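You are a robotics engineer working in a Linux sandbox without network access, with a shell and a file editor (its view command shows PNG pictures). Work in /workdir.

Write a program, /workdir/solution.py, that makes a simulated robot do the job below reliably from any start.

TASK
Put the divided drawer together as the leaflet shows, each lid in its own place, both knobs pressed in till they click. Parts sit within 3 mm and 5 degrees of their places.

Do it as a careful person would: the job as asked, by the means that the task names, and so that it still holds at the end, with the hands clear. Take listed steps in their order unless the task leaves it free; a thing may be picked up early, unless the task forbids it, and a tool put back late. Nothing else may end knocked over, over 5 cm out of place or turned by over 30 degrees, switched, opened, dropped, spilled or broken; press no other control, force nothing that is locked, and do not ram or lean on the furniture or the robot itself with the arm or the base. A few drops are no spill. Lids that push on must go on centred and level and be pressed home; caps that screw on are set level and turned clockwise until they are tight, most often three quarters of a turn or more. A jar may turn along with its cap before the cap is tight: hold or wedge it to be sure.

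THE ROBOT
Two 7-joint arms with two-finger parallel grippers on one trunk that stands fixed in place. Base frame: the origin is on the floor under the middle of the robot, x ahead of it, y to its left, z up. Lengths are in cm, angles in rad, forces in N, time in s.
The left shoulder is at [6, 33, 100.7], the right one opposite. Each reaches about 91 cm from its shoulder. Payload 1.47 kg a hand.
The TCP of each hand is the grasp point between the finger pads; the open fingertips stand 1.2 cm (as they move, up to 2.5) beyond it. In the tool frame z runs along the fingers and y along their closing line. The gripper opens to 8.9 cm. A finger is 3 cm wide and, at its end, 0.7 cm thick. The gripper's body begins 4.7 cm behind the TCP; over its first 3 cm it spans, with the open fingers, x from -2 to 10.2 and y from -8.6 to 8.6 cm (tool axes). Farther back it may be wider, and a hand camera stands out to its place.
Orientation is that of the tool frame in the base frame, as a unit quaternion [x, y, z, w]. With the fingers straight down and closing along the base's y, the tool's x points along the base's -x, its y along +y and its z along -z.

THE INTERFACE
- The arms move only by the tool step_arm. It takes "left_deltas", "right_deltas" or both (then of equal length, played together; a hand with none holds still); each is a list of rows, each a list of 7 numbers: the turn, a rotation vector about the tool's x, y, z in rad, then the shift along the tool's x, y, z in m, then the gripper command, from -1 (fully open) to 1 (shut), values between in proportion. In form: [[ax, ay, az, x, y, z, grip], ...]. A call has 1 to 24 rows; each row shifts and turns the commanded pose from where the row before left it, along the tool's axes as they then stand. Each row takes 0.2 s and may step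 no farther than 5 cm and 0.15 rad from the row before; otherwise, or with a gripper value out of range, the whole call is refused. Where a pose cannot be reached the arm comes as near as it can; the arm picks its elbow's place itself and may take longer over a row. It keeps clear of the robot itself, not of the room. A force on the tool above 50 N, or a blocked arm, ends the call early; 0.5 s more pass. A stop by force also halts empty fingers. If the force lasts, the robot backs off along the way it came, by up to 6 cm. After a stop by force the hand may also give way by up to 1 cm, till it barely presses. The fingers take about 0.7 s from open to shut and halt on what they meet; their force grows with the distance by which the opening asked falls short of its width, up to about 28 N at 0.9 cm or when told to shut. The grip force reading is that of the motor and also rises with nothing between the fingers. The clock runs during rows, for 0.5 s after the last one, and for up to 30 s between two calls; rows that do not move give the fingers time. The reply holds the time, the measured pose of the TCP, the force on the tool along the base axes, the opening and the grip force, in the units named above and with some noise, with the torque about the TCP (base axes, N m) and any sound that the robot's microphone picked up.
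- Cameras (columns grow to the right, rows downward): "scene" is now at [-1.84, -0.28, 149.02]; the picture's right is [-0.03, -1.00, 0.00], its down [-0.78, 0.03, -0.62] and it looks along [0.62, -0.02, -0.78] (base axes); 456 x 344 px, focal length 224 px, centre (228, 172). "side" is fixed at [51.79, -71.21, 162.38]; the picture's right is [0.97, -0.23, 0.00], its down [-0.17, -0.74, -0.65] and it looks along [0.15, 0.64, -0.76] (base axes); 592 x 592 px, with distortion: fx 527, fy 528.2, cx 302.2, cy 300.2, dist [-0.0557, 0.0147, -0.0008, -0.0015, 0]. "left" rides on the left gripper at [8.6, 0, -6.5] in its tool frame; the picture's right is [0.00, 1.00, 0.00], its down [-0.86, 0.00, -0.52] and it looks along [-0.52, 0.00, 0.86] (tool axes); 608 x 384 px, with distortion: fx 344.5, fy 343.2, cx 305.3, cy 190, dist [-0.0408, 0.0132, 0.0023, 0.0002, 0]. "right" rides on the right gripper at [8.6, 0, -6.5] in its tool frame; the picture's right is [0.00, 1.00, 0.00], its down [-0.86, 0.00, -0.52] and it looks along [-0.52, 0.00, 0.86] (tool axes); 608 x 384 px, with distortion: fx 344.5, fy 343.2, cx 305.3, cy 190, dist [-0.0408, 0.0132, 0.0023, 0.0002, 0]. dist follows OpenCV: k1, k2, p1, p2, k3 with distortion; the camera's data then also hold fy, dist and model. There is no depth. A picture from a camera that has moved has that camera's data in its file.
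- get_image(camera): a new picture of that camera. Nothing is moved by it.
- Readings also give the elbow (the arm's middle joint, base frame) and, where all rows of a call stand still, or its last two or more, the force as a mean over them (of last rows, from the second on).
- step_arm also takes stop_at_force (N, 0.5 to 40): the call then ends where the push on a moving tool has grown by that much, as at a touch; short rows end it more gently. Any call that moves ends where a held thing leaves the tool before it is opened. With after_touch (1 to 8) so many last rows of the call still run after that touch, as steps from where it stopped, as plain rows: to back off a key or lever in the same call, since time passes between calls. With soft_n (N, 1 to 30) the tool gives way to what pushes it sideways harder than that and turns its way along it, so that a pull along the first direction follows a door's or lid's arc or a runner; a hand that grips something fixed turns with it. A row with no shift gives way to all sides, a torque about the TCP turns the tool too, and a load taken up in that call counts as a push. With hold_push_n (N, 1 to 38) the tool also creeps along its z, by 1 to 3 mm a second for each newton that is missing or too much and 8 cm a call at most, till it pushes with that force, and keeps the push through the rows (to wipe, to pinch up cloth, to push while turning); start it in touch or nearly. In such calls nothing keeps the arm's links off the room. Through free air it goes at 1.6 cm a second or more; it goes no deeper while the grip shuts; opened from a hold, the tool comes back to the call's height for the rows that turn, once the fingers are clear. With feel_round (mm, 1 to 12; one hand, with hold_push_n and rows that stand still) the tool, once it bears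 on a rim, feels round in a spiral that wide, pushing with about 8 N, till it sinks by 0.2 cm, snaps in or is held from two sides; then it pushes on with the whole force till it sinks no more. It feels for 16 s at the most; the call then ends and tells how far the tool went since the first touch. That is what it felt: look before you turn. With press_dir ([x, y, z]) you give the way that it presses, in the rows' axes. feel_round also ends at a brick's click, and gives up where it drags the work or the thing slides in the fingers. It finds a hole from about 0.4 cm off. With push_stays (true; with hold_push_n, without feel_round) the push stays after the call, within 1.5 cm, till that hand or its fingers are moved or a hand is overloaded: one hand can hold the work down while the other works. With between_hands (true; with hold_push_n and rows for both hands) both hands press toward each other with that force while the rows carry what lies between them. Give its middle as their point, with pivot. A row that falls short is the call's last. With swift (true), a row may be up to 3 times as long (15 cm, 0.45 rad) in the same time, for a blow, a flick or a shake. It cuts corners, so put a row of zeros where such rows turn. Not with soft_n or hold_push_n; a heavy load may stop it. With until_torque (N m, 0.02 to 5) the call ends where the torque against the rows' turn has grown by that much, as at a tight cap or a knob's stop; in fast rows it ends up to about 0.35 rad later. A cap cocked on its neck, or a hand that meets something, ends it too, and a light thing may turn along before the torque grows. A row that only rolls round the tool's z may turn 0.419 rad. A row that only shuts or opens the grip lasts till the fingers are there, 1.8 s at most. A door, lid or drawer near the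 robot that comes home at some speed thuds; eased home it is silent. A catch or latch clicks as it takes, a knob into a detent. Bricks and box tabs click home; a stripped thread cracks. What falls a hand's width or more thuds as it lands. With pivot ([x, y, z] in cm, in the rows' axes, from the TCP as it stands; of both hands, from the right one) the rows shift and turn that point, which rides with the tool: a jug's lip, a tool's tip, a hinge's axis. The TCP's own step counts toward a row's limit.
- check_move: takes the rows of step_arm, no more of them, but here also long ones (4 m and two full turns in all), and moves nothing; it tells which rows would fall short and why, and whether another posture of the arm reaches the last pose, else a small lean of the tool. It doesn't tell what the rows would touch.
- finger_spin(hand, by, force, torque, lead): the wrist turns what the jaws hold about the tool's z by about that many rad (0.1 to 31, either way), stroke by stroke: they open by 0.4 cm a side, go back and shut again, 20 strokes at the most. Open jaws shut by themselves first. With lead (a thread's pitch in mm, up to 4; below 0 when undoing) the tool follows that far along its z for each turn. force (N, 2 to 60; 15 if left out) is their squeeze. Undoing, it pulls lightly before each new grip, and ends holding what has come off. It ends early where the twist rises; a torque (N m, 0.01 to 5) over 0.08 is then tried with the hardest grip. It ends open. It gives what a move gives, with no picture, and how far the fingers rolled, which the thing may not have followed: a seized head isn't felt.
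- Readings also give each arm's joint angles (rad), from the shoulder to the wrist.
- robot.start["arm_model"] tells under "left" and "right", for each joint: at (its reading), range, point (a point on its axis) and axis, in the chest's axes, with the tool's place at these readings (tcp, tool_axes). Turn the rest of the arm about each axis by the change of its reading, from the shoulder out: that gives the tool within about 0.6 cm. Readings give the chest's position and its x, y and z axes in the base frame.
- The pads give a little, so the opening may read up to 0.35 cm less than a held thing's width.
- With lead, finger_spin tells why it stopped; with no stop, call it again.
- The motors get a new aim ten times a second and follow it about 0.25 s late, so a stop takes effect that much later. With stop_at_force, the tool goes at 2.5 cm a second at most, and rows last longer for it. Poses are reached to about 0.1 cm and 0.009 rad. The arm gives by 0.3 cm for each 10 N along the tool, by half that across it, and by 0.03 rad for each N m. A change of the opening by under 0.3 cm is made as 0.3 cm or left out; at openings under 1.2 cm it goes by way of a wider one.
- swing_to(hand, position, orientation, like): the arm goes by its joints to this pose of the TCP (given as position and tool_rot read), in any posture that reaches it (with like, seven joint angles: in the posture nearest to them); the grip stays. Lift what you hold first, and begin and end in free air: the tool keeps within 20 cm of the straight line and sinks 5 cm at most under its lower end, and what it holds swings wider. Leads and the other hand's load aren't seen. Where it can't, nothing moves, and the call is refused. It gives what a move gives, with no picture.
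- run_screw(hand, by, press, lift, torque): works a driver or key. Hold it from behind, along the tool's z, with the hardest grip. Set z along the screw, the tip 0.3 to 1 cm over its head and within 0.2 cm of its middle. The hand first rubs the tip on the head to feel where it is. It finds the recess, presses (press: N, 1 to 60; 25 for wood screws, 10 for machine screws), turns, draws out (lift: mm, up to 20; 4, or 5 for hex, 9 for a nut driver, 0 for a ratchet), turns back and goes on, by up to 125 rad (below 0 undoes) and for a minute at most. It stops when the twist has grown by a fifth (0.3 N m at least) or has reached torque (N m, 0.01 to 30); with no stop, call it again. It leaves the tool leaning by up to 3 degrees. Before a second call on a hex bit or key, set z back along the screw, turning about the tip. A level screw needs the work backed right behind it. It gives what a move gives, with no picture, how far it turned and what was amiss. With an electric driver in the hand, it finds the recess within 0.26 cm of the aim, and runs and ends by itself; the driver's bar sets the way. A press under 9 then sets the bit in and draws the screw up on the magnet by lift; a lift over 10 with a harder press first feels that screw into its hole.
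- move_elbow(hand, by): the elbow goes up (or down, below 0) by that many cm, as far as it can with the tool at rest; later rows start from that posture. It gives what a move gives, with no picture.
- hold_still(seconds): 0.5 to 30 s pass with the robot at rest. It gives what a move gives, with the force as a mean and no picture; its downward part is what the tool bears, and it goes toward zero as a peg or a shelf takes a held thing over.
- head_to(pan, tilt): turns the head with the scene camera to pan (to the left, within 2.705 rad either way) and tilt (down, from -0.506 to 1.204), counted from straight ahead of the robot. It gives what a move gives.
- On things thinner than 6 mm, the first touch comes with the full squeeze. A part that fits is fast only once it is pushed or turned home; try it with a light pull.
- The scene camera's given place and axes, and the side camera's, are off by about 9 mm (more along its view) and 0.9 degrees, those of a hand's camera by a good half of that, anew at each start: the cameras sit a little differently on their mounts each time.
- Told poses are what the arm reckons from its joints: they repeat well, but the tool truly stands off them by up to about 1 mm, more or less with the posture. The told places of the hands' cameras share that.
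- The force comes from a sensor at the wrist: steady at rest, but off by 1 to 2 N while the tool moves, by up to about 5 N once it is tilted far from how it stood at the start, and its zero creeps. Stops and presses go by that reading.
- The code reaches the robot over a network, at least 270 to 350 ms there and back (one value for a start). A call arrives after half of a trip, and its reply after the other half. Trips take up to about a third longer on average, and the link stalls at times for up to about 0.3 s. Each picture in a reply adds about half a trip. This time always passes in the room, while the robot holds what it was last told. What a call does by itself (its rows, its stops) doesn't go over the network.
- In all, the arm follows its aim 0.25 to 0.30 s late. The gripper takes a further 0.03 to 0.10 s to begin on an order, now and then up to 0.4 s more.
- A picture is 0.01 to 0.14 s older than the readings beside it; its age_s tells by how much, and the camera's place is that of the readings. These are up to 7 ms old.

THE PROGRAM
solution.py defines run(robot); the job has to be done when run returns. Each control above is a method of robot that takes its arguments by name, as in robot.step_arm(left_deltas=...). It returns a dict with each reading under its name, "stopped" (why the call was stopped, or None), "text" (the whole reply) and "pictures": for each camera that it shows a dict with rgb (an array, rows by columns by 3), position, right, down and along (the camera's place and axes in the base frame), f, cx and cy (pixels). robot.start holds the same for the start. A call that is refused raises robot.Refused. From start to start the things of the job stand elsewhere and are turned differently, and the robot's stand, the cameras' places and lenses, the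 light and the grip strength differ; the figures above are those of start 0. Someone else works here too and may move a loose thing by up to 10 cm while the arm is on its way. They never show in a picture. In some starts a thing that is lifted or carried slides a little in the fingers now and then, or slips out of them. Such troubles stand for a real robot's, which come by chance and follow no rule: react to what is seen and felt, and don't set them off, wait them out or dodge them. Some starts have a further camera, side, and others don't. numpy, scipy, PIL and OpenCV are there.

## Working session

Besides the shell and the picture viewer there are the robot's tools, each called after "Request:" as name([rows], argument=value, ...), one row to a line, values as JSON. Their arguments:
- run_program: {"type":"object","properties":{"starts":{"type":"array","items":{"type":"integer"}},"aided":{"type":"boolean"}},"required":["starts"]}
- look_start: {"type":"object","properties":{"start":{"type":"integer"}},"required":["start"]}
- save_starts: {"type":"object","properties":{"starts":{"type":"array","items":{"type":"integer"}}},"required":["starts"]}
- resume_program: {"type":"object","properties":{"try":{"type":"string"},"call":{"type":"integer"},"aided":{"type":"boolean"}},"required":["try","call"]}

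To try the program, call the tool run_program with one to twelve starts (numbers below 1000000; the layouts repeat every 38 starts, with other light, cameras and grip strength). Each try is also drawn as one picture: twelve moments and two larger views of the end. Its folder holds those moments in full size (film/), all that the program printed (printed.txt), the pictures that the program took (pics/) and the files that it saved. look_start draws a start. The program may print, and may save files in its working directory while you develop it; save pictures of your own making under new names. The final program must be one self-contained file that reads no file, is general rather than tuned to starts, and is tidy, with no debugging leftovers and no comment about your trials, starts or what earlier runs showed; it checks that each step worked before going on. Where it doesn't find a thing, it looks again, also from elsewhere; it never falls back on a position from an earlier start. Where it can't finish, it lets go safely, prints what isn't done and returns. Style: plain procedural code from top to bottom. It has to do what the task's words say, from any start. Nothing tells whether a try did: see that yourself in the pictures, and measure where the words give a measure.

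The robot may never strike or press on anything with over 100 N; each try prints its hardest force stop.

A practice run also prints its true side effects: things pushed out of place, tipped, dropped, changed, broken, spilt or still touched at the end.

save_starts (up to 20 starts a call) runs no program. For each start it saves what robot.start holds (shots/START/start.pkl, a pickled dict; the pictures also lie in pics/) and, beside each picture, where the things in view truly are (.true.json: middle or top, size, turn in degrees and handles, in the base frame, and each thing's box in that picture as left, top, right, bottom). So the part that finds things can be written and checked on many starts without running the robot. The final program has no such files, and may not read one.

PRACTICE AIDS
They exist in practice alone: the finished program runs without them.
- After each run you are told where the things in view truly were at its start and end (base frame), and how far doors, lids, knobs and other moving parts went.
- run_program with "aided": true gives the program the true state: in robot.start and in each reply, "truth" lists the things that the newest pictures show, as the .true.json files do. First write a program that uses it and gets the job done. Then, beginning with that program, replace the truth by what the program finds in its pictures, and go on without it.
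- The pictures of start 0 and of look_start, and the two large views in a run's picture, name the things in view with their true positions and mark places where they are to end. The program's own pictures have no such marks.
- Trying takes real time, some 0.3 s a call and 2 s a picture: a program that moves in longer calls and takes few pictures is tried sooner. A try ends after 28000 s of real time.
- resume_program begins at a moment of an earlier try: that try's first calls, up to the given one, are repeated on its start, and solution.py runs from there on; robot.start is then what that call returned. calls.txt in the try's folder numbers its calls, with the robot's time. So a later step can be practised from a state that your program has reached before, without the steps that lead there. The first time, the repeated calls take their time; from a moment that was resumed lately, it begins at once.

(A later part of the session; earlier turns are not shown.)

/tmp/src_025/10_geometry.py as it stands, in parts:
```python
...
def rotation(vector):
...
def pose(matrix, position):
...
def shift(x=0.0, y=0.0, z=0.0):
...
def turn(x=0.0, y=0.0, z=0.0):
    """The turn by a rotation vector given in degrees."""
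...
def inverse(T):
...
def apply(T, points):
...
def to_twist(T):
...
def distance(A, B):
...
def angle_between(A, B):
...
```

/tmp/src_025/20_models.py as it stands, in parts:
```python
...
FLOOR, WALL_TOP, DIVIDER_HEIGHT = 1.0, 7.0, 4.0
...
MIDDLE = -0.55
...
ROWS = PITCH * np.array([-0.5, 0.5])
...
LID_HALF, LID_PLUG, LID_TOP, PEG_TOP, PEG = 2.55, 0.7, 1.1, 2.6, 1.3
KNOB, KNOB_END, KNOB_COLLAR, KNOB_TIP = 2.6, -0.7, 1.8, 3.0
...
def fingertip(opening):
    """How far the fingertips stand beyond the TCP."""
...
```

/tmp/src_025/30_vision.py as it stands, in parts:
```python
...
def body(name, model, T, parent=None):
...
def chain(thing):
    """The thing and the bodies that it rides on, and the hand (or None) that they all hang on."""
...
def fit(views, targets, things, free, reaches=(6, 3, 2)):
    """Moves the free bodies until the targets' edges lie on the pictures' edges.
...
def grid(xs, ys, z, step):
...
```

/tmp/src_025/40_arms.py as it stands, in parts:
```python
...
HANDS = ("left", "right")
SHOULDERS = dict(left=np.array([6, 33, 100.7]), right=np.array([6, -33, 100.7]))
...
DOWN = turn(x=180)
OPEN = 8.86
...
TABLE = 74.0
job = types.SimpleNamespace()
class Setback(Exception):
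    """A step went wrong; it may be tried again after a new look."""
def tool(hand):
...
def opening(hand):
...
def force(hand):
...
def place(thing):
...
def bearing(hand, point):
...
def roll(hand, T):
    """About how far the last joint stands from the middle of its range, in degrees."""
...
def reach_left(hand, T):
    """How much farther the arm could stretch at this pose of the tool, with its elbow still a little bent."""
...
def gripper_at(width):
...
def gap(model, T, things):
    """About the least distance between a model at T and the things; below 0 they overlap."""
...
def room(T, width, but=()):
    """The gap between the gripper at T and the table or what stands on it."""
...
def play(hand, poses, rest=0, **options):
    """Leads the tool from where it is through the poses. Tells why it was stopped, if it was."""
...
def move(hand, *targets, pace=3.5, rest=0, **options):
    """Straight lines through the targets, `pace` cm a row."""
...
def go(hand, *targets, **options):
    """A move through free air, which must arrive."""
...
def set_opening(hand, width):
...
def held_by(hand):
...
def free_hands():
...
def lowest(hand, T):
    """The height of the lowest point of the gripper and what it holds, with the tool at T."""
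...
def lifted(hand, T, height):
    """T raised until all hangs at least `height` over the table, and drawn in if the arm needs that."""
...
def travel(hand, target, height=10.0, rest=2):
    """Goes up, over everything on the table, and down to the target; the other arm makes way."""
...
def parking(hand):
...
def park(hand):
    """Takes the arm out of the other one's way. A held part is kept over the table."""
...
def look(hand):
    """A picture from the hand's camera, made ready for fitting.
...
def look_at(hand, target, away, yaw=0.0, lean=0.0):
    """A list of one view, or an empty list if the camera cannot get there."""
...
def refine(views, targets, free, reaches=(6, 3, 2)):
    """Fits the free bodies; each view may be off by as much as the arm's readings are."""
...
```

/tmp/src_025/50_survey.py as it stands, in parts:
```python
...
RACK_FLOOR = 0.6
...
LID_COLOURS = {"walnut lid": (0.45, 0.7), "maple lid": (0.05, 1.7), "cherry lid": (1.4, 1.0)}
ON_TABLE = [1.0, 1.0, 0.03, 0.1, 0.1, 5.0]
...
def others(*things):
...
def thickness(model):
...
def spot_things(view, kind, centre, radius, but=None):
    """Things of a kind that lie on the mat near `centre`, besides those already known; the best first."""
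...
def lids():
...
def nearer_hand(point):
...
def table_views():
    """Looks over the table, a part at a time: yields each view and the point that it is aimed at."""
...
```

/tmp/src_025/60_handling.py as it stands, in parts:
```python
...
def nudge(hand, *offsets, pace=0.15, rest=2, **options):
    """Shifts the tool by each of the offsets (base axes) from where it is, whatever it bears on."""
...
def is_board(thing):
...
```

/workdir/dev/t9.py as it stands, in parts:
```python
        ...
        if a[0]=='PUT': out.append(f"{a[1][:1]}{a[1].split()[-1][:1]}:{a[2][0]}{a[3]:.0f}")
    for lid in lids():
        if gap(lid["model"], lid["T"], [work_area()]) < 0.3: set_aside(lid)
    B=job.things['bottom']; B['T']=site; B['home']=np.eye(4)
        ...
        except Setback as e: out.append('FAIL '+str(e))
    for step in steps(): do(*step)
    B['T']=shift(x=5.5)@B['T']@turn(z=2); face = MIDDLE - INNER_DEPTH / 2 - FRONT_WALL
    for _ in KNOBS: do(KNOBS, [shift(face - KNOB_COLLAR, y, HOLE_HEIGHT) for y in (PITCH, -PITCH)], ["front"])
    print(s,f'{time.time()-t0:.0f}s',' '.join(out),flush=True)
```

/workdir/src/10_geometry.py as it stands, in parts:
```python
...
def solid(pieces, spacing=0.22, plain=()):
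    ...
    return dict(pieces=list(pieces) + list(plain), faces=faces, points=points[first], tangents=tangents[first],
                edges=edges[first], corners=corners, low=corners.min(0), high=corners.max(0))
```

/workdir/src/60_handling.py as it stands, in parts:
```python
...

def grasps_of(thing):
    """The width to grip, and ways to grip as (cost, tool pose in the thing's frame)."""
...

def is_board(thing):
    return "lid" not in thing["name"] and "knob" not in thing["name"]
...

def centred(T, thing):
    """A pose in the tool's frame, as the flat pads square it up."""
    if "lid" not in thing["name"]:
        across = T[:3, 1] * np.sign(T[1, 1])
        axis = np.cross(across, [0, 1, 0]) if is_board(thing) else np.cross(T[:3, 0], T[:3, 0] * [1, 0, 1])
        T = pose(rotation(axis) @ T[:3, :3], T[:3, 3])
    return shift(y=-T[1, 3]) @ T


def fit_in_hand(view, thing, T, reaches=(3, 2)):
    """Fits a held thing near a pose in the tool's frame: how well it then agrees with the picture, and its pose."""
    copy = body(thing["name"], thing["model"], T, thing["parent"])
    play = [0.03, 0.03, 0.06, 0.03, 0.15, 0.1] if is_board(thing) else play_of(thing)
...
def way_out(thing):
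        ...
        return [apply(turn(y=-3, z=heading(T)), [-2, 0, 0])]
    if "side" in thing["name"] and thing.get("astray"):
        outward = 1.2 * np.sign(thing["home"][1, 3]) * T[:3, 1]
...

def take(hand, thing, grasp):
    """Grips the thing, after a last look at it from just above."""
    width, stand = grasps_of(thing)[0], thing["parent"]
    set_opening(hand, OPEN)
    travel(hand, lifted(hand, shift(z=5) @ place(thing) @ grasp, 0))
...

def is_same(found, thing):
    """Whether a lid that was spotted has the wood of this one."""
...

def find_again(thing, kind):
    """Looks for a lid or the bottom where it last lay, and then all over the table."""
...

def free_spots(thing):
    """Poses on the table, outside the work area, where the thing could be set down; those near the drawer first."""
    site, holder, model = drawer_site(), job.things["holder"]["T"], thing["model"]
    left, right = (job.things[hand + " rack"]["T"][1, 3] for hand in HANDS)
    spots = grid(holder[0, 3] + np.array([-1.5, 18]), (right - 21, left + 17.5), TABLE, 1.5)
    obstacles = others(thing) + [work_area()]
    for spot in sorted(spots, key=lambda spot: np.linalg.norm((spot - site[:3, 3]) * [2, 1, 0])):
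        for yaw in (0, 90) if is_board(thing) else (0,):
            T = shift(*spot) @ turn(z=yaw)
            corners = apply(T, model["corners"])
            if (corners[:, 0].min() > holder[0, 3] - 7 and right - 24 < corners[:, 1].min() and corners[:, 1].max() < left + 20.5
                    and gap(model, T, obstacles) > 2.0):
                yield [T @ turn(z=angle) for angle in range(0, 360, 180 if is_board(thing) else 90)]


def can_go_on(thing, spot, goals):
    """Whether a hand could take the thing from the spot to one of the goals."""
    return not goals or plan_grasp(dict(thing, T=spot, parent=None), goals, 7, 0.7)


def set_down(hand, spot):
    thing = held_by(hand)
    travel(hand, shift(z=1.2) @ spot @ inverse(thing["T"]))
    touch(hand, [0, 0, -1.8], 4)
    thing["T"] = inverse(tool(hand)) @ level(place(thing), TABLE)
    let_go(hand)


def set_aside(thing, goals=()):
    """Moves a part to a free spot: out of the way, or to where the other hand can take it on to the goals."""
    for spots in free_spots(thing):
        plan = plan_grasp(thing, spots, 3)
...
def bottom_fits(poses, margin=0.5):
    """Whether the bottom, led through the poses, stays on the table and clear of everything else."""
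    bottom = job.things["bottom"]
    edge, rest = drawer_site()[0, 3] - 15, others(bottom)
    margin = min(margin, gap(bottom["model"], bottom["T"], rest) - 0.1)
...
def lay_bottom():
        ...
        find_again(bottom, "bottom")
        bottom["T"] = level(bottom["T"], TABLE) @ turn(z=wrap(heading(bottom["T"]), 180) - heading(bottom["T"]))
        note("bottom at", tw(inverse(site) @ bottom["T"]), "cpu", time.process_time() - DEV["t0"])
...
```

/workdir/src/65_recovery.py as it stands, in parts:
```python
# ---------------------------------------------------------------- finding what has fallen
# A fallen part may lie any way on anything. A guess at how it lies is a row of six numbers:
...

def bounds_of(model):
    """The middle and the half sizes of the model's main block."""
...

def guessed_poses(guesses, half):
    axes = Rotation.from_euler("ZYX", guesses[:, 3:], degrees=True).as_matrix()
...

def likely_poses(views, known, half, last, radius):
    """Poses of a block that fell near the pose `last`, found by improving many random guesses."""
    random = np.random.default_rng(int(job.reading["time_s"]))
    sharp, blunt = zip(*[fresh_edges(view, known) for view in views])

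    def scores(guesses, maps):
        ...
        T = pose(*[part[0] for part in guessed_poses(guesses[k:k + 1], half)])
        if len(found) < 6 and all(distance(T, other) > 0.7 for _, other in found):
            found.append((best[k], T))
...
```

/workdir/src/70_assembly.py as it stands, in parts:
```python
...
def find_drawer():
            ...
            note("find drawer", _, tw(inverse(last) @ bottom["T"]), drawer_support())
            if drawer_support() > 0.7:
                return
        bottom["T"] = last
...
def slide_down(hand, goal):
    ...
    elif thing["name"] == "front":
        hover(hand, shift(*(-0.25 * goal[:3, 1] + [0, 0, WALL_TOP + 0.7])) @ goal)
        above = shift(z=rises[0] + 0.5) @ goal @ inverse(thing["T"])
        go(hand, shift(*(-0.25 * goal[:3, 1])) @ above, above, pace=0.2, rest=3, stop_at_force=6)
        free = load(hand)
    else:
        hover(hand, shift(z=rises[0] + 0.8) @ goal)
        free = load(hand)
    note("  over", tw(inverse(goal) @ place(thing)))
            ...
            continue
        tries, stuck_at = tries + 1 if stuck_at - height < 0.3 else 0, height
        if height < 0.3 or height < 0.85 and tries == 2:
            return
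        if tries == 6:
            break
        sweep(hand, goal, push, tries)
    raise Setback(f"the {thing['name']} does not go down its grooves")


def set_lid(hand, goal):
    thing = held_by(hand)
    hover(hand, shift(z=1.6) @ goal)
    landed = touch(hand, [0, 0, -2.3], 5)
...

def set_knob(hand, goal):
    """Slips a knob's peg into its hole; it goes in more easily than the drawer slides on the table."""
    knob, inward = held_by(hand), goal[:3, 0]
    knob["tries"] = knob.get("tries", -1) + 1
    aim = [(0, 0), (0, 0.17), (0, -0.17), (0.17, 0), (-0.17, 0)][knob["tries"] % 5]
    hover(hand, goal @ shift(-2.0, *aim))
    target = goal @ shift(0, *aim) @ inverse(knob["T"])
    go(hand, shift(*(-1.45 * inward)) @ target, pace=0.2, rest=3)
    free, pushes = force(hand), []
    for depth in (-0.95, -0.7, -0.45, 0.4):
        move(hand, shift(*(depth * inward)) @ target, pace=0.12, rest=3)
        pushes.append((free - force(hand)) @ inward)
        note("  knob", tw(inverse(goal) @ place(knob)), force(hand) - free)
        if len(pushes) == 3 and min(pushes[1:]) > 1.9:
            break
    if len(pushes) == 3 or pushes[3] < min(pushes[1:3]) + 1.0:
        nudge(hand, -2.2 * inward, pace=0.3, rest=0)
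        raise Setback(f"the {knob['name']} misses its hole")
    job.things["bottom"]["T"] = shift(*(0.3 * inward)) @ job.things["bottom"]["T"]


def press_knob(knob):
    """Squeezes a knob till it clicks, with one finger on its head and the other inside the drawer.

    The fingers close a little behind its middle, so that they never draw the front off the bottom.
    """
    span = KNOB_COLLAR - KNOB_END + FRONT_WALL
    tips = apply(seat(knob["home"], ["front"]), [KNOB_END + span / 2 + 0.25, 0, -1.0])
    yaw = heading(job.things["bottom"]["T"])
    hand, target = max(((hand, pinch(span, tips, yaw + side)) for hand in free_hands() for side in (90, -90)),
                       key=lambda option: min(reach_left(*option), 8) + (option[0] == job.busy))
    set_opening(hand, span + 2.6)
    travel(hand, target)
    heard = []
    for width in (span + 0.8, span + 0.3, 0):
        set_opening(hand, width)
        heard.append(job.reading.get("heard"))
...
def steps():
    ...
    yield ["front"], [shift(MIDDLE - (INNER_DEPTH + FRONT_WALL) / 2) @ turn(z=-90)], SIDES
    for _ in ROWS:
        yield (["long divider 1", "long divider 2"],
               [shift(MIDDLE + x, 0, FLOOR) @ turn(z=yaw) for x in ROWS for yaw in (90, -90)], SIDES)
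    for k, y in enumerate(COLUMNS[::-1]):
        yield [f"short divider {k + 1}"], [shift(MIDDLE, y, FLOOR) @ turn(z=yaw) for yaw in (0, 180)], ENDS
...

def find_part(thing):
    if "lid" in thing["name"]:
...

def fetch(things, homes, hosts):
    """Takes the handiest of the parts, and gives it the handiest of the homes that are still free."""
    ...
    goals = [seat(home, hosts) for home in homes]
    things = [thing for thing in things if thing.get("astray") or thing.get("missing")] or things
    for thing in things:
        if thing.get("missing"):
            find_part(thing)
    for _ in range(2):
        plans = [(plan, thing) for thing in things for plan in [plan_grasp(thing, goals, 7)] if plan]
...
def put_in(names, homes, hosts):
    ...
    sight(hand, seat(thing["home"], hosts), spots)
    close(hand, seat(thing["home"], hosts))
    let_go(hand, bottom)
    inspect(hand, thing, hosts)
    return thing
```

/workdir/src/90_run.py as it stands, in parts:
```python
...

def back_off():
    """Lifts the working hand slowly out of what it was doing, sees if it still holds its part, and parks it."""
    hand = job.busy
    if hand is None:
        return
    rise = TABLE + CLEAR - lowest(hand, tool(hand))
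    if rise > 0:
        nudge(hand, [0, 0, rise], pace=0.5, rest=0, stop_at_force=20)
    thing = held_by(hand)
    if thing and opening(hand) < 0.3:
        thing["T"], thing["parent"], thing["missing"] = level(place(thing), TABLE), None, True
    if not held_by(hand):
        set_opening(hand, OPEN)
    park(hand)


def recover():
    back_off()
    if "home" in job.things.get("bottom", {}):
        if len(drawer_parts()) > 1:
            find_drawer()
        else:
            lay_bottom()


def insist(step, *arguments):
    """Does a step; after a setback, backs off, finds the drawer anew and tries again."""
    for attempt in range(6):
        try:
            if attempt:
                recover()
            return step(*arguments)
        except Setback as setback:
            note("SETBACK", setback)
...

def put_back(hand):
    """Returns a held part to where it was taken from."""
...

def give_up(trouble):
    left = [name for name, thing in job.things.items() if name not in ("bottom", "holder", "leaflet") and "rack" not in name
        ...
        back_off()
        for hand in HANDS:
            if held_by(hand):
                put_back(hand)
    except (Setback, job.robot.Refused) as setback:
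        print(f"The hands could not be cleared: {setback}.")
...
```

```bash
cd /workdir; cat > /tmp/e1.py <<'EOF'
exec(open('/workdir/dev/ed.py').read())
# bounds_of moves to the models
sub(65, [(('def bounds_of(model):', 'def guessed_poses'), '')])
sub(10, [('''edges=edges[first], corners=corners, low=corners.min(0), high=corners.max(0))
''', '''edges=edges[first], corners=corners, low=corners.min(0), high=corners.max(0))


def bounds_of(model):
    """The middle and the half sizes of the model's main block."""
    corners = np.vstack(model["pieces"][:model.get("main")])
    return (corners.max(0) + corners.min(0)) / 2, (corners.max(0) - corners.min(0)) / 2
''')])
sub(60, [
(('def grasps_of(thing):', 'def is_board'), '''def width_of(thing, grasp):
    """How wide the thing is between the fingers."""
    if is_board(thing):
        return 2 * bounds_of(thing["model"])[1] @ np.abs(grasp[:3, 1])
    return PEG if "lid" in thing["name"] else KNOB


def grasps_of(thing):
    """Ways to grip a thing, as (cost, tool pose in the thing's frame)."""
    model = thing["model"]
    if "lid" in thing["name"]:
        return [(tilt / 6 + 0.3 * (yaw % 90 > 0), turn(z=yaw) @ pinch(
            PEG, [0.025 * tilt, 0, LID_TOP + 0.25 + 1.55 * np.sin(np.radians(tilt))], 0, tilt))
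            for yaw in range(0, 360, 15) for tilt in (0, 10, 18, 26, 34, 42)]
    if "knob" in thing["name"]:
        return [(tilt / 6 + abs(lean) / 20, turn(x=lean) @ pinch(KNOB, [-0.1, 0, 0], 0, tilt) @ shift(z=1.1))
                for tilt in (6, 12, 20, 28) for lean in (0, 15, 30, -15)]
    middle, half = bounds_of(model)
    return [(abs(tilt) / 8 + abs(along) / 2 + 3.3 - depth,
             pinch(2 * half[1], middle + [along, 0, half[2] - depth / 2], yaw, tilt) @ shift(z=depth / 2))
            for yaw in (0, 180) for tilt in (0, 8, 15, 22, 30, -8, -15, -22, -30)
            for along in (0, -2.5, 2.5) for depth in (3.3, 2.5, 1.8)]


def plan_grasp(thing, goals, rise, margin=0.0):
    """The easiest (cost, hand, grasp, goal) that can take the thing, raise it and set it at one of the goals."""
    here, options = place(thing), []
    for hand, (cost, grasp), goal in itertools.product(free_hands(), grasps_of(thing), goals):
        spare = min(reach_left(hand, shift(z=z) @ T @ grasp) for T, z in ((here, 0), (here, 3), (goal, 0), (goal, rise)))
        if spare > margin:
            cost += max(0, 2 - spare) + max(abs(roll(hand, T @ grasp)) for T in (here, goal)) / 120
            options.append((cost, hand, grasp, goal))
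    for option in sorted(options, key=lambda option: option[0])[:150]:
        _, _, grasp, goal = option
        width = width_of(thing, grasp)
        if (room(here @ grasp, width + 1.6, [thing]) > 0.1 + margin / 2 * is_board(thing)
                and room(goal @ grasp, width + 0.8, [thing]) > 0.08):
            return option
    return None


def play_of(thing):
    """How far a thing may be off along and about its own axes, where it rests or is held."""
    held = thing["parent"] in HANDS
    if thing.get("fallen"):
        return [0.2, 0.2, 0.2, 1, 1, 1]
    if "knob" in thing["name"]:
        return [0.08, 0.04, 0.02, 0.01, 1.5, 0.5] if held else [0.03, 0.03, 0.01, 0.01, 0.2, 0.3]
    if "lid" in thing["name"]:
        return [0.2, 0.2, 0.15, 0.8, 0.8, 5] if held else ON_TABLE
    if held:
        return [0.1, 0.04, 0.01, 0.03, 0.03, 0.03]
    return [0.4, 0.2, 0.05, 0.4, 0.1, 0.5] if thing["parent"] else [0.5, 0.5, 0.02, 0.1, 0.05, 2]


'''),
(('def centred(T, thing):', 'def fit_in_hand'), '''def centred(T, thing):
    """A pose in the tool's frame, as the flat pads square it up."""
    middle, axes = bounds_of(thing["model"])[0], T[:3, :3]
    if is_board(thing):
        across = axes[:, np.argmax(np.abs(axes[1]))]
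        axes = rotation(np.cross(across * np.sign(across[1]), [0, 1, 0])) @ axes
    elif "knob" in thing["name"]:
        axes = rotation(np.cross(axes[:, 0], axes[:, 0] * [1, 0, 1])) @ axes
    return pose(axes, apply(T, middle) * [1, 0, 1] - axes @ middle)


'''),
('''    if "side" in thing["name"] and thing.get("astray"):''', '''    if "side" in thing["name"] and thing.get("astray") and not thing.get("fallen"):'''),
(('def take(hand, thing, grasp):', 'def is_same'), '''def grip(hand, thing, grasp):
    """Brings the open fingers over the thing and closes them on it."""
    width, target = width_of(thing, grasp), place(thing) @ grasp
    set_opening(hand, width + 1.6)
    go(hand, target @ shift(z=-3.5), rest=1)
    if move(hand, target, pace=0.5, stop_at_force=6):
        move(hand, target @ shift(z=-4), pace=1)
        raise Setback(f"the fingers met something at the {thing['name']}")
    set_opening(hand, 0)
    play(hand, [], rest=2)
    note("gripped", opening(hand), job.reading[hand + "_grasp_force"], force(hand))
    if abs(opening(hand) - width) > 0.35:
        set_opening(hand, width + 1.6)
        move(hand, target @ shift(z=-4), pace=1)
        raise Setback(f"the fingers did not close on the {thing['name']}")
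    thing["T"], thing["parent"] = centred(inverse(tool(hand)) @ place(thing), thing), hand


def take(hand, thing, grasp):
    """Grips the thing, after a last look at it from just above, and lifts it."""
    stand = thing["parent"]
    set_opening(hand, OPEN)
    travel(hand, lifted(hand, shift(z=5) @ place(thing) @ grasp, 0))
    before = place(thing)
    free = [(thing, play_of(thing))]
    if stand is job.things["holder"]:
        stand["rest"] = level(stand["T"], TABLE)
        free.append((stand, [1, 1, 0.01, 0.02, 0.02, 2]))
    elif stand is job.things["bottom"]:
        free += [entry for entry in drawer_play() if entry[0] is not thing]
    refine([look(hand)], [mover for mover, _ in free], free, (8, 5, 3, 2))
    note("take", thing["name"], hand, tw(inverse(before) @ place(thing)), thing["support"], thing["detail"], thing["seen"])
    thing["missing"] = True
    if thing["support"] < 0.5:
        raise Setback(f"the {thing['name']} is not where it was")
    grip(hand, thing, grasp)
    _, thing["seen in hand"] = fit_in_hand(look(hand), thing, thing["T"], (7, 4, 3, 2))
    note("  first", _, tw(inverse(thing["T"]) @ thing["seen in hand"]))
    way = way_out(thing)
    thing["missing"] = thing["astray"] = thing["fallen"] = thing["ready"] = False
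    thing.pop("rest", None)
    if nudge(hand, *way, pace=0.4, rest=0, stop_at_force=15):
        raise Setback(f"the {thing['name']} does not come free")


def withdraw(hand):
    """Opens the fingers a little and draws them back, clear of what they held."""
    set_opening(hand, opening(hand) + 1.0)
    back = tool(hand) @ shift(z=-5)
    if move(hand, back, pace=0.8):
        move(hand, back, pace=0.8)
    set_opening(hand, OPEN)


def let_go(hand, parent=None):
    thing = held_by(hand)
    thing["T"], thing["parent"] = (inverse(place(parent)) if parent else np.eye(4)) @ place(thing), parent
    withdraw(hand)


'''),
(('def find_again(thing, kind):', '# ------'), '''def find_again(thing, kind, everywhere=True):
    """Looks for a thing on the mat where it last lay, and then all over the table. Tells whether it was found."""
    last = place(thing)[:3, 3] * [1, 1, 0] + [0, 0, TABLE]
    hand = job.busy if job.busy in free_hands() and np.linalg.norm(last - SHOULDERS[job.busy]) < 75 else nearer_hand(last)
    nearby = ((view, last) for yaw in (0, 45) for view in look_at(hand, last, 36, bearing(hand, last) / 2 + yaw))
    for view, target in itertools.chain(nearby, table_views() if everywhere else []):
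        found = [other for other in spot_things(view, kind, target, 18, thing) if is_same(other, thing)]
        if found:
            thing["T"], thing["parent"] = min(found, key=lambda other: distance(other["T"], place(thing)))["T"], None
            thing["missing"] = thing["astray"] = thing["fallen"] = False
            return True
    return False


'''),
(('def free_spots(thing):', 'def can_go_on'), '''def free_spots(thing):
    """Poses on the table, outside the work area, where the thing could be set down.

    Those near the drawer come first, those near the table's edge last.
    """
    site, holder, model = drawer_site()[:3, 3], job.things["holder"]["T"][0, 3], thing["model"]
    left, right = (job.things[hand + " rack"]["T"][1, 3] for hand in HANDS)
    spots = grid((holder - 6, holder + 18), (right - 21, left + 17.5), TABLE - model["low"][2], 1.5)
    obstacles = others(thing) + [work_area()]
    for spot in sorted(spots, key=lambda spot: np.linalg.norm((spot - site) * [2, 1, 0]) + 50 * (spot[0] < holder - 2)):
        for yaw in (0, 90) if is_board(thing) else (0,):
            T = shift(*spot) @ turn(z=yaw)
            corners = apply(T, model["corners"])
            if (corners[:, 0].min() > holder - 7 and right - 24 < corners[:, 1].min() and corners[:, 1].max() < left + 20.5
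                    and gap(model, T, obstacles) > (1.4 if is_board(thing) else 2.0)):
                yield [T @ turn(z=angle) for angle in range(0, 360, 180 if is_board(thing) else 90)]


'''),
(('def set_down(hand, spot):', 'def set_aside'), '''def set_down(hand, spot):
    """Lowers the held part till the table bears it, however it has slid in the fingers, and lets it go."""
    thing = held_by(hand)
    travel(hand, shift(z=2.2) @ spot @ inverse(thing["T"]))
    touch(hand, [0, 0, -2.8], 6)
    note("  down", thing["name"], tw(inverse(spot) @ place(thing)), load(hand))
    thing["T"] = inverse(tool(hand)) @ level(place(thing), spot[2, 3])
    let_go(hand)


'''),
('''            set_down(hand, spot)
            return find_part(thing)''', '''            set_down(hand, spot)
            return'''),
(('    for lid in lids():\n        if lid.get("missing")', '        bottom["T"] = level(bottom["T"], TABLE) @ turn(z=wrap'), '''    clear_hands()
    for lid in lids():
        find_part(lid)
        if gap(lid["model"], lid["T"], [work_area()]) < 0.3:
            set_aside(lid)
    for _ in range(36):
        if not find_again(bottom, "bottom"):
            raise Setback("the bottom was not found")
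'''),
])
sub(65, [
('''def likely_poses(views, known, half, last, radius):
    """Poses of a block that fell near the pose `last`, found by improving many random guesses."""
    random = np.random.default_rng(int(job.reading["time_s"]))
    sharp, blunt = zip(*[fresh_edges(view, known) for view in views])
''', '''def likely_poses(views, sharp, blunt, half, last, radius):
    """Poses of a block that fell near the pose `last`, found by improving many random guesses."""
    random = np.random.default_rng(int(job.reading["time_s"]))
'''),
(('        if len(found) < 6 and all(', None), '''        if len(found) < 6 and all(distance(T, other) > 0.7 for other in found):
            found.append(T)
    return found


def fit_block(views, thing, block, known):
    """Fits the thing in each of the ways that it could fill the block, and returns the best of these copies."""
    middle, ahead, copies = bounds_of(thing["model"])[0], place(thing)[:3, 0], []
    for flip in (np.eye(4), turn(x=180), turn(y=180), turn(z=180)):
        copy = body(thing["name"], thing["model"], block @ flip @ shift(*-middle))
        if copy["T"][:3, 0] @ ahead > 0 and copy["T"][2, 2] > -0.6:
            fit(views, [copy], [copy] + known, [(copy, [0.3, 0.3, 0.3, 3, 1.5, 1.5])], (5, 3, 2))
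            copies.append(copy)
    return max(copies, key=lambda copy: copy["seen"] * (copy["support"] - 0.4), default=None)


def spot_fallen(views, thing, radius):
    """A copy of the thing as it lies in the views, or None."""
    (middle, half), last = bounds_of(thing["model"]), place(thing)
    known = [other for other in others(thing) if not other.get("missing") and not chain(other)[1]]
    sharp, blunt = zip(*[fresh_edges(view, known) for view in views])
    straight_down = [level(last, TABLE + z) @ shift(*middle) for z in (0, RACK_FLOOR, FLOOR)]
    found = []
    for block in likely_poses(views, sharp, blunt, half, last, radius) + straight_down + [last @ shift(*middle)]:
        copy = fit_block(views, thing, block, known)
        if copy is None or apply(copy["T"], thing["model"]["corners"])[:, 2].min() < TABLE - 0.4:
            continue
        score = outline_scores(views, sharp, half, copy["T"][None, :3, :3], apply(copy["T"], [middle]))[0]
        note("  fallen?", score, copy["support"], copy["seen"], gap(copy["model"], copy["T"], known), tw(copy["T"]))
        if score > 0.42 and copy["support"] > 0.55 and -0.4 < gap(copy["model"], copy["T"], known):
            found.append((score + copy["support"], copy))
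    return max(found, key=lambda entry: entry[0])[1] if found else None


def find_fallen(thing, radius):
    """Looks for a part round the place where it was last known to be. Tells whether it was found."""
    last = place(thing)
    centre = last[:3, 3] * [1, 1, 0] + [0, 0, TABLE + 2]
    hand = nearer_hand(centre)
    views = [view for yaw, lean in ((0, 12), (70, -18), (-70, -18))
             for view in look_at(hand, centre, 28 + 2 * radius, bearing(hand, centre) / 2 + yaw, lean)]
    copy = views and spot_fallen(views, thing, radius)
    if not copy:
        return False
    note("FOUND", thing["name"], tw(copy["T"]), "from", tw(last))
    if not thing["parent"] or distance(copy["T"], last) > 0.6 or angle_between(copy["T"], last) > 4:
        thing["fallen"], thing["astray"] = copy["T"][2, 2] < np.cos(np.radians(3)) or copy["T"][2, 3] > TABLE + 0.3, False
        thing["T"], thing["parent"] = copy["T"] if thing["fallen"] else level(copy["T"], TABLE), None
        thing.pop("rest", None)
    thing["missing"] = False
    return True


# ---------------------------------------------------------------- taking up what has fallen

def edge_grasps(hand, thing):
    """Ways to grip a lying board by its top and its foot, a little toward the end that hand_over keeps near the robot."""
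    middle, half = bounds_of(thing["model"])
    face = np.sign(place(thing)[2, 1])
    lying, ahead = shift(*middle) @ turn(x=-90 * face), face * np.sign(SHOULDERS[hand][1])
    return [(4 + abs(tilt) / 8 + abs(behind - 3.2) / 2 - deeper, lying @ pinch(
        2 * half[2], [-ahead * behind, 0, 0.15 - half[1] - deeper + 1.55 * np.sin(np.radians(abs(tilt)))], yaw, tilt))
        for yaw in (0, 180) for tilt in (0, 10, 20, 30, -10, -20, -30)
        for behind in (3.2, 1.6, 4.8, 0.5, 6.4) for deeper in (0, 0.5, 1)]


def hand_over(giver):
    """Passes a board that is held by its edges to the other hand, which takes it by its faces. Returns that hand."""
    thing, taker, side = held_by(giver), HANDS[giver == "left"], np.sign(SHOULDERS[giver][1])
    hold, model = inverse(thing["T"]), thing["model"]
    ahead, giving = -side * np.sign(hold[1, 2]), [body("gripper", gripper_at(opening(giver) + 1), hold)]
    near = apply(hold, [0, 0, fingertip(opening(giver))])[0]
    grasps = [pinch(thickness(model), [near + ahead * way, 0, model["high"][2] - 2.5], 90 - 90 * ahead) for way in (6, 7, 8, 9)]
    grasp = max(grasps, key=lambda T: min(gap(gripper_at(thickness(model) + 2), T, giving), 1.2))
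    meetings = [shift(job.things["holder"]["T"][0, 3] + x, -side * y, TABLE + 19) @ turn(z=side * yaw) @ turn(x=side * 45)
                @ turn(z=90 - 90 * ahead) for x in (4, 0, -4) for y in (0, 8, 16) for yaw in (45, 30, 15)]
    meeting = max(meetings, key=lambda T: min(reach_left(giver, T @ hold), reach_left(taker, T @ grasp), 5))
    note("HAND OVER", giver, tw(meeting), tw(hold), tw(grasp), reach_left(giver, meeting @ hold), reach_left(taker, meeting @ grasp))
    travel(giver, meeting @ hold)
    job.busy, views = None, [look(giver)]
    travel(taker, place(thing) @ grasp @ shift(z=-7))
    before = place(thing)
    refine(views + [look(taker)], [thing], [(thing, [0.4, 0.4, 0.05, 0.5, 0.3, 3])], (12, 8, 5, 3, 2))
    note("  seen", tw(inverse(before) @ place(thing)), thing["support"])
    grip(taker, thing, grasp)
    withdraw(giver)
    park(giver)
    return taker


def put_down(hand):
    """Stands the held part on a free spot, from where it can be taken anew."""
    thing = held_by(hand)
    if is_board(thing) and abs(thing["T"][1, 2]) > 0.5:
        hand = hand_over(hand)
    grasp = inverse(thing["T"])
    for goals in (thing.get("goals"), ()):
        for spot in itertools.chain.from_iterable(free_spots(thing)):
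            if (min(reach_left(hand, shift(z=z) @ spot @ grasp) for z in (0, 4)) > 0.5
                    and room(spot @ grasp, opening(hand) + 1.0) > 0.05 and can_go_on(thing, spot, goals)):
                note("PUT DOWN", thing["name"], hand, tw(spot))
                return set_down(hand, spot)
    raise Setback(f"there is no spot to set the {thing['name']} down")


def clear_hands(wanted=()):
    """Puts down what the hands hold, unless it is wanted and still sits in the fingers as it was taken."""
    for hand in HANDS:
        thing = held_by(hand)
        if thing and not (thing["name"] in wanted and thing["ready"]):
            put_down(hand)


def stand_up(thing):
    """Takes a part that lies or leans somewhere, and stands it on the table."""
    here, options, random = place(thing), [], np.random.default_rng(int(job.reading["time_s"]))
    for hand in free_hands():
        for cost, grasp in grasps_of(thing) + (edge_grasps(hand, thing) if is_board(thing) else []):
            T = here @ grasp
            spare, slant = min(reach_left(hand, shift(z=z) @ T) for z in (0, 4)), np.degrees(np.arccos(-0.9999 * T[2, 2]))
            if spare > 0 and slant < 55:
                options.append((cost + max(0, 2 - spare) + (slant / 20) ** 2 + abs(roll(hand, T)) / 120 + random.random(), hand, grasp))
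    for _, hand, grasp in sorted(options, key=lambda option: option[0]):
        width = width_of(thing, grasp)
        if room(here @ grasp, width, [thing]) > 0.08 and room(here @ grasp, width + 1.6, [thing]) > 0.1:
            note("STAND UP", thing["name"], hand, _, width, tw(grasp))
            take(hand, thing, grasp)
            return put_down(hand)
    raise Setback(f"the {thing['name']} lies where it cannot be gripped")


def find_part(thing):
    """Looks for a part that is not where it was thought to be, and stands it up if it has fallen."""
    if thing.get("missing"):
        if "knob" in thing["name"]:
            found = thing["parent"] is job.things["holder"] and find_again(thing["parent"], "holder")
        elif "lid" in thing["name"]:
            found = find_again(thing, "lid", False) or find_fallen(thing, 4) or find_again(thing, "lid")
        else:
            found = find_fallen(thing, 4) or find_fallen(thing, 8)
        if not found and thing["parent"] is None:
            raise Setback(f"the {thing['name']} was not found")
    if thing.get("fallen"):
        stand_up(thing)

'''),
])
sub(70, [
(('''        hover(hand, shift(*(-0.25 * goal[:3, 1] + [0, 0, WALL_TOP''', '''    else:
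        hover(hand, shift(z=rises[0] + 0.8)'''), '''        hover(hand, shift(*(-0.25 * goal[:3, 1] + [0, 0, WALL_TOP + 0.7])) @ goal)
        free, above = load(hand), shift(z=rises[0] + 0.5) @ goal @ inverse(thing["T"])
        go(hand, shift(*(-0.25 * goal[:3, 1])) @ above, above, pace=0.2, rest=3, stop_at_force=6)
'''),
(('''        tries, stuck_at = tries + 1 if''', '''    raise Setback(f"the {thing['name']} does not go down'''), '''        tries, stuck_at = tries + 1 if stuck_at - height < 0.3 else 0, height
        if height < 0.3 or height < 0.85 and tries == 2:
            return
        if tries == 6:
            break
        if tries == 0 and follow_slide(look(hand), thing):
            nudge(hand, [0, 0, 0.3], rest=3)
            continue
        if tries >= 2 and thing["name"] == "front" and height < FLOOR + 0.3:
            nudge(hand, -0.2 * goal[:3, 1], rest=0)
        sweep(hand, goal, push, tries)
'''),
(('def set_knob(hand, goal):', 'def press_knob'), '''def set_knob(hand, goal):
    """Feels a knob's peg into its hole in short steps, since a few newtons push the drawer away.

    Where the peg catches, it is aimed anew the way that the hole's rim pushes it.
    """
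    knob = held_by(hand)

    def feel(*aim):
        move(hand, goal @ shift(*aim) @ inverse(knob["T"]), pace=0.2, rest=3)
        return force(hand) @ goal[:3, :3]

    hover(hand, goal @ shift(-2.0))
    depth, end, aim = -1.5, -0.55, np.array([0, 0.07])
    free, blind = feel(depth, *aim), [(0, 0.15), (0, -0.3), (0.15, 0.15), (-0.3, 0), (0.15, 0.15)]
    while depth < end and blind:
        depth += 0.2
        push = feel(depth, *aim) - free
        note("  knob", depth, aim, tw(inverse(goal) @ place(knob))[:3], push)
        if -push[0] > 1.6:
            guide = np.linalg.norm(push[1:])
            aim = aim + (0.11 * push[1:] / guide if guide > 0.9 else blind[0])
            depth, end, blind = depth - 0.2, max(end, depth + 0.3), blind[1:]
            feel(depth - 0.05, *aim)
        else:
            aim = aim + 0.03 * push[1:]
    grasped = depth >= end and (feel(depth, aim[0] - 0.2, aim[1]) - feel(depth, aim[0] + 0.2, aim[1]))[1]
    note("  wiggle", grasped)
    if grasped < 1.8:
        nudge(hand, -2.2 * goal[:3, 0], pace=0.3, rest=0)
        raise Setback(f"the {knob['name']} misses its hole")
    feel(depth + 0.75, *aim)
    note("  pushed", force(hand) @ goal[:3, :3] - free)
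    job.things["bottom"]["T"] = shift(*((depth + 0.8) * goal[:3, 0])) @ job.things["bottom"]["T"]


'''),
('''    for _ in ROWS:
        yield (["long divider 1", "long divider 2"],
               [shift(MIDDLE + x, 0, FLOOR) @ turn(z=yaw) for x in ROWS for yaw in (90, -90)], SIDES)
''', '''    yield (["long divider 1", "long divider 2"],
           [shift(MIDDLE + x, 0, FLOOR) @ turn(z=yaw) for x in ROWS for yaw in (90, -90)], SIDES)
'''),
(('def find_part(thing):', 'def fetch'), ''),
('''    things = [thing for thing in things if thing.get("astray") or thing.get("missing")] or things
    for thing in things:
        if thing.get("missing"):
            find_part(thing)
''', '''    things = [thing for thing in things if thing.get("astray") or thing.get("missing") or thing["parent"] is None] or things
    for thing in things:
        thing["goals"] = goals
        find_part(thing)
'''),
('''    take(hand, thing, grasp)
    return thing
''', '''    take(hand, thing, grasp)
    thing["ready"] = True
    return thing
'''),
('''    bottom = job.things["bottom"]
    things = [job.things[name] for name in names if not''', '''    clear_hands(names)
    things = [job.things[name] for name in names if not'''),
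('''    close(hand, seat(thing["home"], hosts))
    let_go(hand, bottom)
    inspect(hand, thing, hosts)
    return thing
''', '''    thing["ready"] = "knob" in name
    close(hand, seat(thing["home"], hosts))
    let_go(hand, job.things["bottom"])
    inspect(hand, thing, hosts)
    return thing


def open_steps():
    return [step for step in steps() if not all(is_placed(job.things[name]) for name in step[0])]


def put_next():
    put_in(*open_steps()[0])
'''),
('''            if drawer_support() > 0.7:
                return''', '''            if drawer_support() > (0.55 if distance(bottom["T"], last) < 1 else 0.7):
                return'''),
])
sub(90, [
(('def back_off():', 'def insist'), '''def back_off():
    """Lifts the hands slowly out of what they were doing, sees if they still hold their parts, and parks them."""
    for hand in sorted(HANDS, key=lambda hand: hand != job.busy):
        if hand != job.busy and distance(tool(hand), parking(hand)) < 3:
            continue
        thing = held_by(hand)
        if thing and opening(hand) > 0.3 or not thing:
            rise = TABLE + CLEAR - lowest(hand, tool(hand))
            if rise > 0:
                nudge(hand, [0, 0, rise], pace=0.5, rest=0, stop_at_force=20)
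        play(hand, [], rest=3)
        if thing and opening(hand) < 0.3:
            thing["T"], thing["parent"], thing["missing"] = place(thing), None, True
        job.busy = hand
        park(hand)
        if not held_by(hand):
            set_opening(hand, OPEN)


def recover():
    """Finds the drawer anew. Its sides are checked too, as long as the back does not hold them."""
    back_off()
    if "home" not in job.things.get("bottom", {}):
        return
    if len(drawer_parts()) == 1:
        return lay_bottom()
    find_drawer()
    for name in SIDES:
        if is_placed(job.things[name]) and not is_placed(job.things["back"]):
            inspect(nearer_hand(place(job.things[name])[:3, 3]), job.things[name], ["bottom"])


'''),
('for attempt in range(6):', 'for attempt in range(8):'),
(('def put_back(hand):', 'def give_up'), ''),
('''        for hand in HANDS:
            if held_by(hand):
                put_back(hand)
''', '''        clear_hands()
        back_off()
'''),
('''    for step in steps():
        insist(put_in, *step)
        checkpoint(f"s{len(drawer_parts()) - 2}")
''', '''    for _ in range(20):
        if open_steps():
            insist(put_next)
            checkpoint(f"s{len(drawer_parts()) - 2}")
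    if open_steps():
        raise Setback("the sides do not stay on the bottom")
'''),
])
EOF
python3 /tmp/e1.py && dev/build.sh dev/r0.py && cat dev/t7.py | head -50; cat dev/t9.py
```

```text
# offline: simulate the bottom planner on all layouts with true poses
exec(open('/workdir/dev/off.py').read())
sys.path.insert(0,'/workdir/dev')
from truth import *
LEAF=pickle.load(open('/workdir/dev/leaf.pkl','rb'))
def setup(s):
    T=truth(s); fr=[t for t in T if 'front' in t['name']][0]['centre']; tx,ty=fr[0]-47,fr[1]-47
    job.things={}; set_hands({h:parking(h) for h in HANDS}); job.busy=None
    for h,c in (('left',(47,38)),('right',(50,-25.5))):
        half,slots=RACKS[h]; r=add(h+' rack',shift(c[0]+tx,c[1]+ty,74),model=rack_model([(y,thickness(model_for(k))) for k,y,_ in slots],half))
        for name,y,yaw in slots: add(name,shift(0,y,RACK_FLOOR)@turn(z=yaw),r)
    add('holder',shift(34+tx,-10.5+ty,74)); add('leaflet',shift(1.5,0,0)@LEAF[s])
    for t in T:
        if 'lid' in t['name']: add(t['name'],shift(*t['centre'][:2],74)@turn(z=t['yaw']))
        if 'bottom' in t['name']: add('bottom',shift(*t['centre'][:2],74)@turn(z=wrap(t['yaw']-90,180)))
if __name__=='__main__':
  for s in map(int,sys.argv[1:]) if sys.argv[1:] else range(38):
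    setup(s); site=drawer_site(); out=[]; t0=time.time()
    take=lambda *a:None; travel=lambda *a,**k:None; touch=lambda *a,**k:True; let_go=lambda *a:None; set_down=lambda *a:None; find_again=lambda *a:None
    def note(*a):
        if a[0]=='aside': job.things[a[1]]['T']=from_twist(np.r_[a[3][:3],np.radians(a[3][3:])]); out.append(f"{a[1][:3]}:{a[2][0]}({a[3][0]-site[0,3]+38.5:.0f},{a[3][1]-site[1,3]+10.8:.0f})c{a[4]:.1f}")
        if a[0]=='stroke': out.append(f"{a[1][0]}{a[2][0]}({a[3][0]:.0f},{a[3][1]:.0f},{a[3][5]:.0f})")
    def drag_bottom(h,*a): job.busy=h
    def push_bottom(h,*a): job.busy=h
    try: lay_bottom()
    except Setback as e: out.append('FAIL '+str(e))
    print(s,f'{time.time()-t0:.0f}s',' '.join(out))
# offline: does every step have a plan in every layout?
exec(open('/workdir/dev/t7.py').read().split("if __name__")[0])
for s in map(int,sys.argv[1:]) if sys.argv[1:] else range(38):
    setup(s); site=drawer_site(); out=[]; t0=time.time()
    for name, y in zip(KNOBS, (2.6, -2.6)): add(name, shift(-1.94, y, 2.74) @ turn(y=-6), job.things["holder"])
    take=lambda *a:None; travel=lambda *a,**k:None; touch=lambda *a,**k:True; set_down=lambda *a:None; find_again=lambda *a:None; park=lambda *a:None
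    def note(*a):
        if a[0]=='aside':
            t=job.things[a[1]]; t['T']=from_twist(np.r_[a[3][:3],np.radians(a[3][3:])]); t['parent']=None
            if 'lid' not in a[1] or 'home' in job.things['bottom']: out.append(f"ASIDE{a[1][:3]}:{a[2][0]}({a[3][0]-site[0,3]+38.5:.0f},{a[3][1]-site[1,3]+10.8:.0f},{a[3][5]:.0f})c{a[4]:.1f}")
        if a[0]=='PUT': out.append(f"{a[1][:1]}{a[1].split()[-1][:1]}:{a[2][0]}{a[3]:.0f}")
    for lid in lids():
        if gap(lid["model"], lid["T"], [work_area()]) < 0.3: set_aside(lid)
    B=job.things['bottom']; B['T']=site; B['home']=np.eye(4)
    def do(names,homes,hosts):
        try:
            t=fetch([job.things[n] for n in names if not is_placed(job.things[n])],homes,hosts); t['astray']=False; t['T'],t['parent']=t['home'],B
        except Setback as e: out.append('FAIL '+str(e))
    for step in steps(): do(*step)
    B['T']=shift(x=5.5)@B['T']@turn(z=2); face = MIDDLE - INNER_DEPTH / 2 - FRONT_WALL
    for _ in KNOBS: do(KNOBS, [shift(face - KNOB_COLLAR, y, HOLE_HEIGHT) for y in (PITCH, -PITCH)], ["front"])
    print(s,f'{time.time()-t0:.0f}s',' '.join(out),flush=True)
```

```bash
cd /workdir; cat > /tmp/e2.py <<'EOF'
exec(open('/workdir/dev/ed.py').read())
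sub(60, [('itertools.product(free_hands(), grasps_of(thing), goals)', 'itertools.product(HANDS, grasps_of(thing), goals)')])
sub(90, [
(('        thing = held_by(hand)\n        if thing and opening(hand) > 0.3', '        park(hand)\n        if not held_by'), '''        thing, start = held_by(hand), tool(hand)
        nudge(hand, [0, 0, max(0, TABLE + CLEAR - lowest(hand, start))], pace=0.5, rest=3, stop_at_force=20)
        if thing and opening(hand) < 0.3:
            thing["T"], thing["parent"], thing["missing"] = start @ thing["T"], None, True
'''),
('''    """Finds the drawer anew. Its sides are checked too, as long as the back does not hold them."""
    back_off()
''', '''    """Takes up what has fallen and finds the drawer anew. Its sides are checked too, until the back holds them."""
    back_off()
    for thing in job.things.values():
        if thing["parent"] is None:
            find_part(thing)
'''),
])
EOF
python3 /tmp/e2.py
cat > dev/r8.py <<'EOF'
# practice of drops: the fingers are opened in mid-carry
DROPS = {}
_begin = begin
def begin(robot):
    _begin(robot if isinstance(robot, Counting) or not hasattr(robot, 'step_arm') else Counting(robot))
    rnd = np.random.default_rng(int(abs(sum(robot.start['left_position'] + robot.start['right_position'])) * 100))
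    names = ['left side', 'right side', 'back', 'front', 'long divider 1', 'long divider 2'] + [f'short divider {k}' for k in (1, 2, 3, 4)] + list(LID_COLOURS)
    DROPS.update({n: int(rnd.integers(4, 26)) for n in names if rnd.random() < DROP_SHARE})
    note('DROPS', str(DROPS))
DROP_SHARE = 0.4
_play = play
def play(hand, poses, rest=0, **options):
    thing, poses = held_by(hand), list(poses)
    if thing and thing['name'] in DROPS and poses:
        k = DROPS[thing['name']]
        if k >= len(poses):
            DROPS[thing['name']] -= len(poses)
        else:
            del DROPS[thing['name']]
            ps = [tool(hand)] + poses[:k + 2]
            tws = [to_twist(inverse(a) @ b) for a, b in zip(ps, ps[1:])]
            wide = float(1 - 2 * (opening(hand) + 0.7) / OPEN)
            rows = [[*map(float, t[3:]), *map(float, t[:3] / 100), 1.0 if i < k else wide] for i, t in enumerate(tws)][-24:]
            job.reading = job.robot.step_arm(**{hand + '_deltas': rows})
            note('DROPPED', thing['name'], tw(place(thing)))
            _play(hand, [], rest=3)
            return 'the held thing left the tool'
    return _play(hand, poses, rest, **options)
EOF
sed -i 's/for step in steps(): do(\*step)/while open_steps() and not any("FAIL" in o for o in out): do(*open_steps()[0])/' dev/t9.py
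dev/build.sh dev/r0.py; head -12 dev/off.py; time python3 dev/t9.py 16 5 20 32
```

```text
import sys,glob,json,pickle,time
from PIL import Image
exec(open('/workdir/dev/vis.py').read())
exec(open('/workdir/dev/hook.py').read().replace("pickle.dump(dict(hand","(dict(hand"))
DEV['out']=sys.stdout
class R_: start={}; Refused=Exception
begin(R_())
def rundir(run): return glob.glob(f'/workdir/runs/{run}*')[0]
def views_in(run): return sorted(int(f.split('view')[-1][:-4]) for f in glob.glob(rundir(run)+'/view*.pkl'))
def set_hands(hands,op=None):
    r=dict(job.reading)
    for h,T in hands.items():
16 7s ls:l0 rs:r2 bb:l1 ff:l1 l1:l1 l2:l1 ASIDEsho:l(37,36,90)c6.1 s1:l1 ASIDEsho:r(42,-15,90)c1.6 s2:l2 s3:r4 s4:r3 ml:r5 wl:r6 cl:l2 lk:l1 rk:l1
5 4s ls:l0 rs:r1 bb:l1 ff:l1 l1:l1 l2:l1 ASIDEsho:r(42,-15,90)c1.6 s1:l4 s2:r4 s3:r3 s4:r1 ml:r3 wl:l3 cl:l2 lk:l1 rk:r1
20 3s ls:l0 rs:r0 bb:l1 ff:l0 l1:l0 l2:l0 s1:l0 s2:r0 s3:r0 s4:r0 ml:r0 wl:r0 cl:r0 lk:r1 rk:r2
32 2s ls:l0 rs:r1 bb:l2 ff:l1 l1:l1 l2:l1 s1:r3 s2:r1 s3:r0 s4:r0 ml:r1 wl:r2 cl:r0 lk:r1 rk:r1
real	0m18.249s
user	0m18.130s
sys	0m0.115s
```

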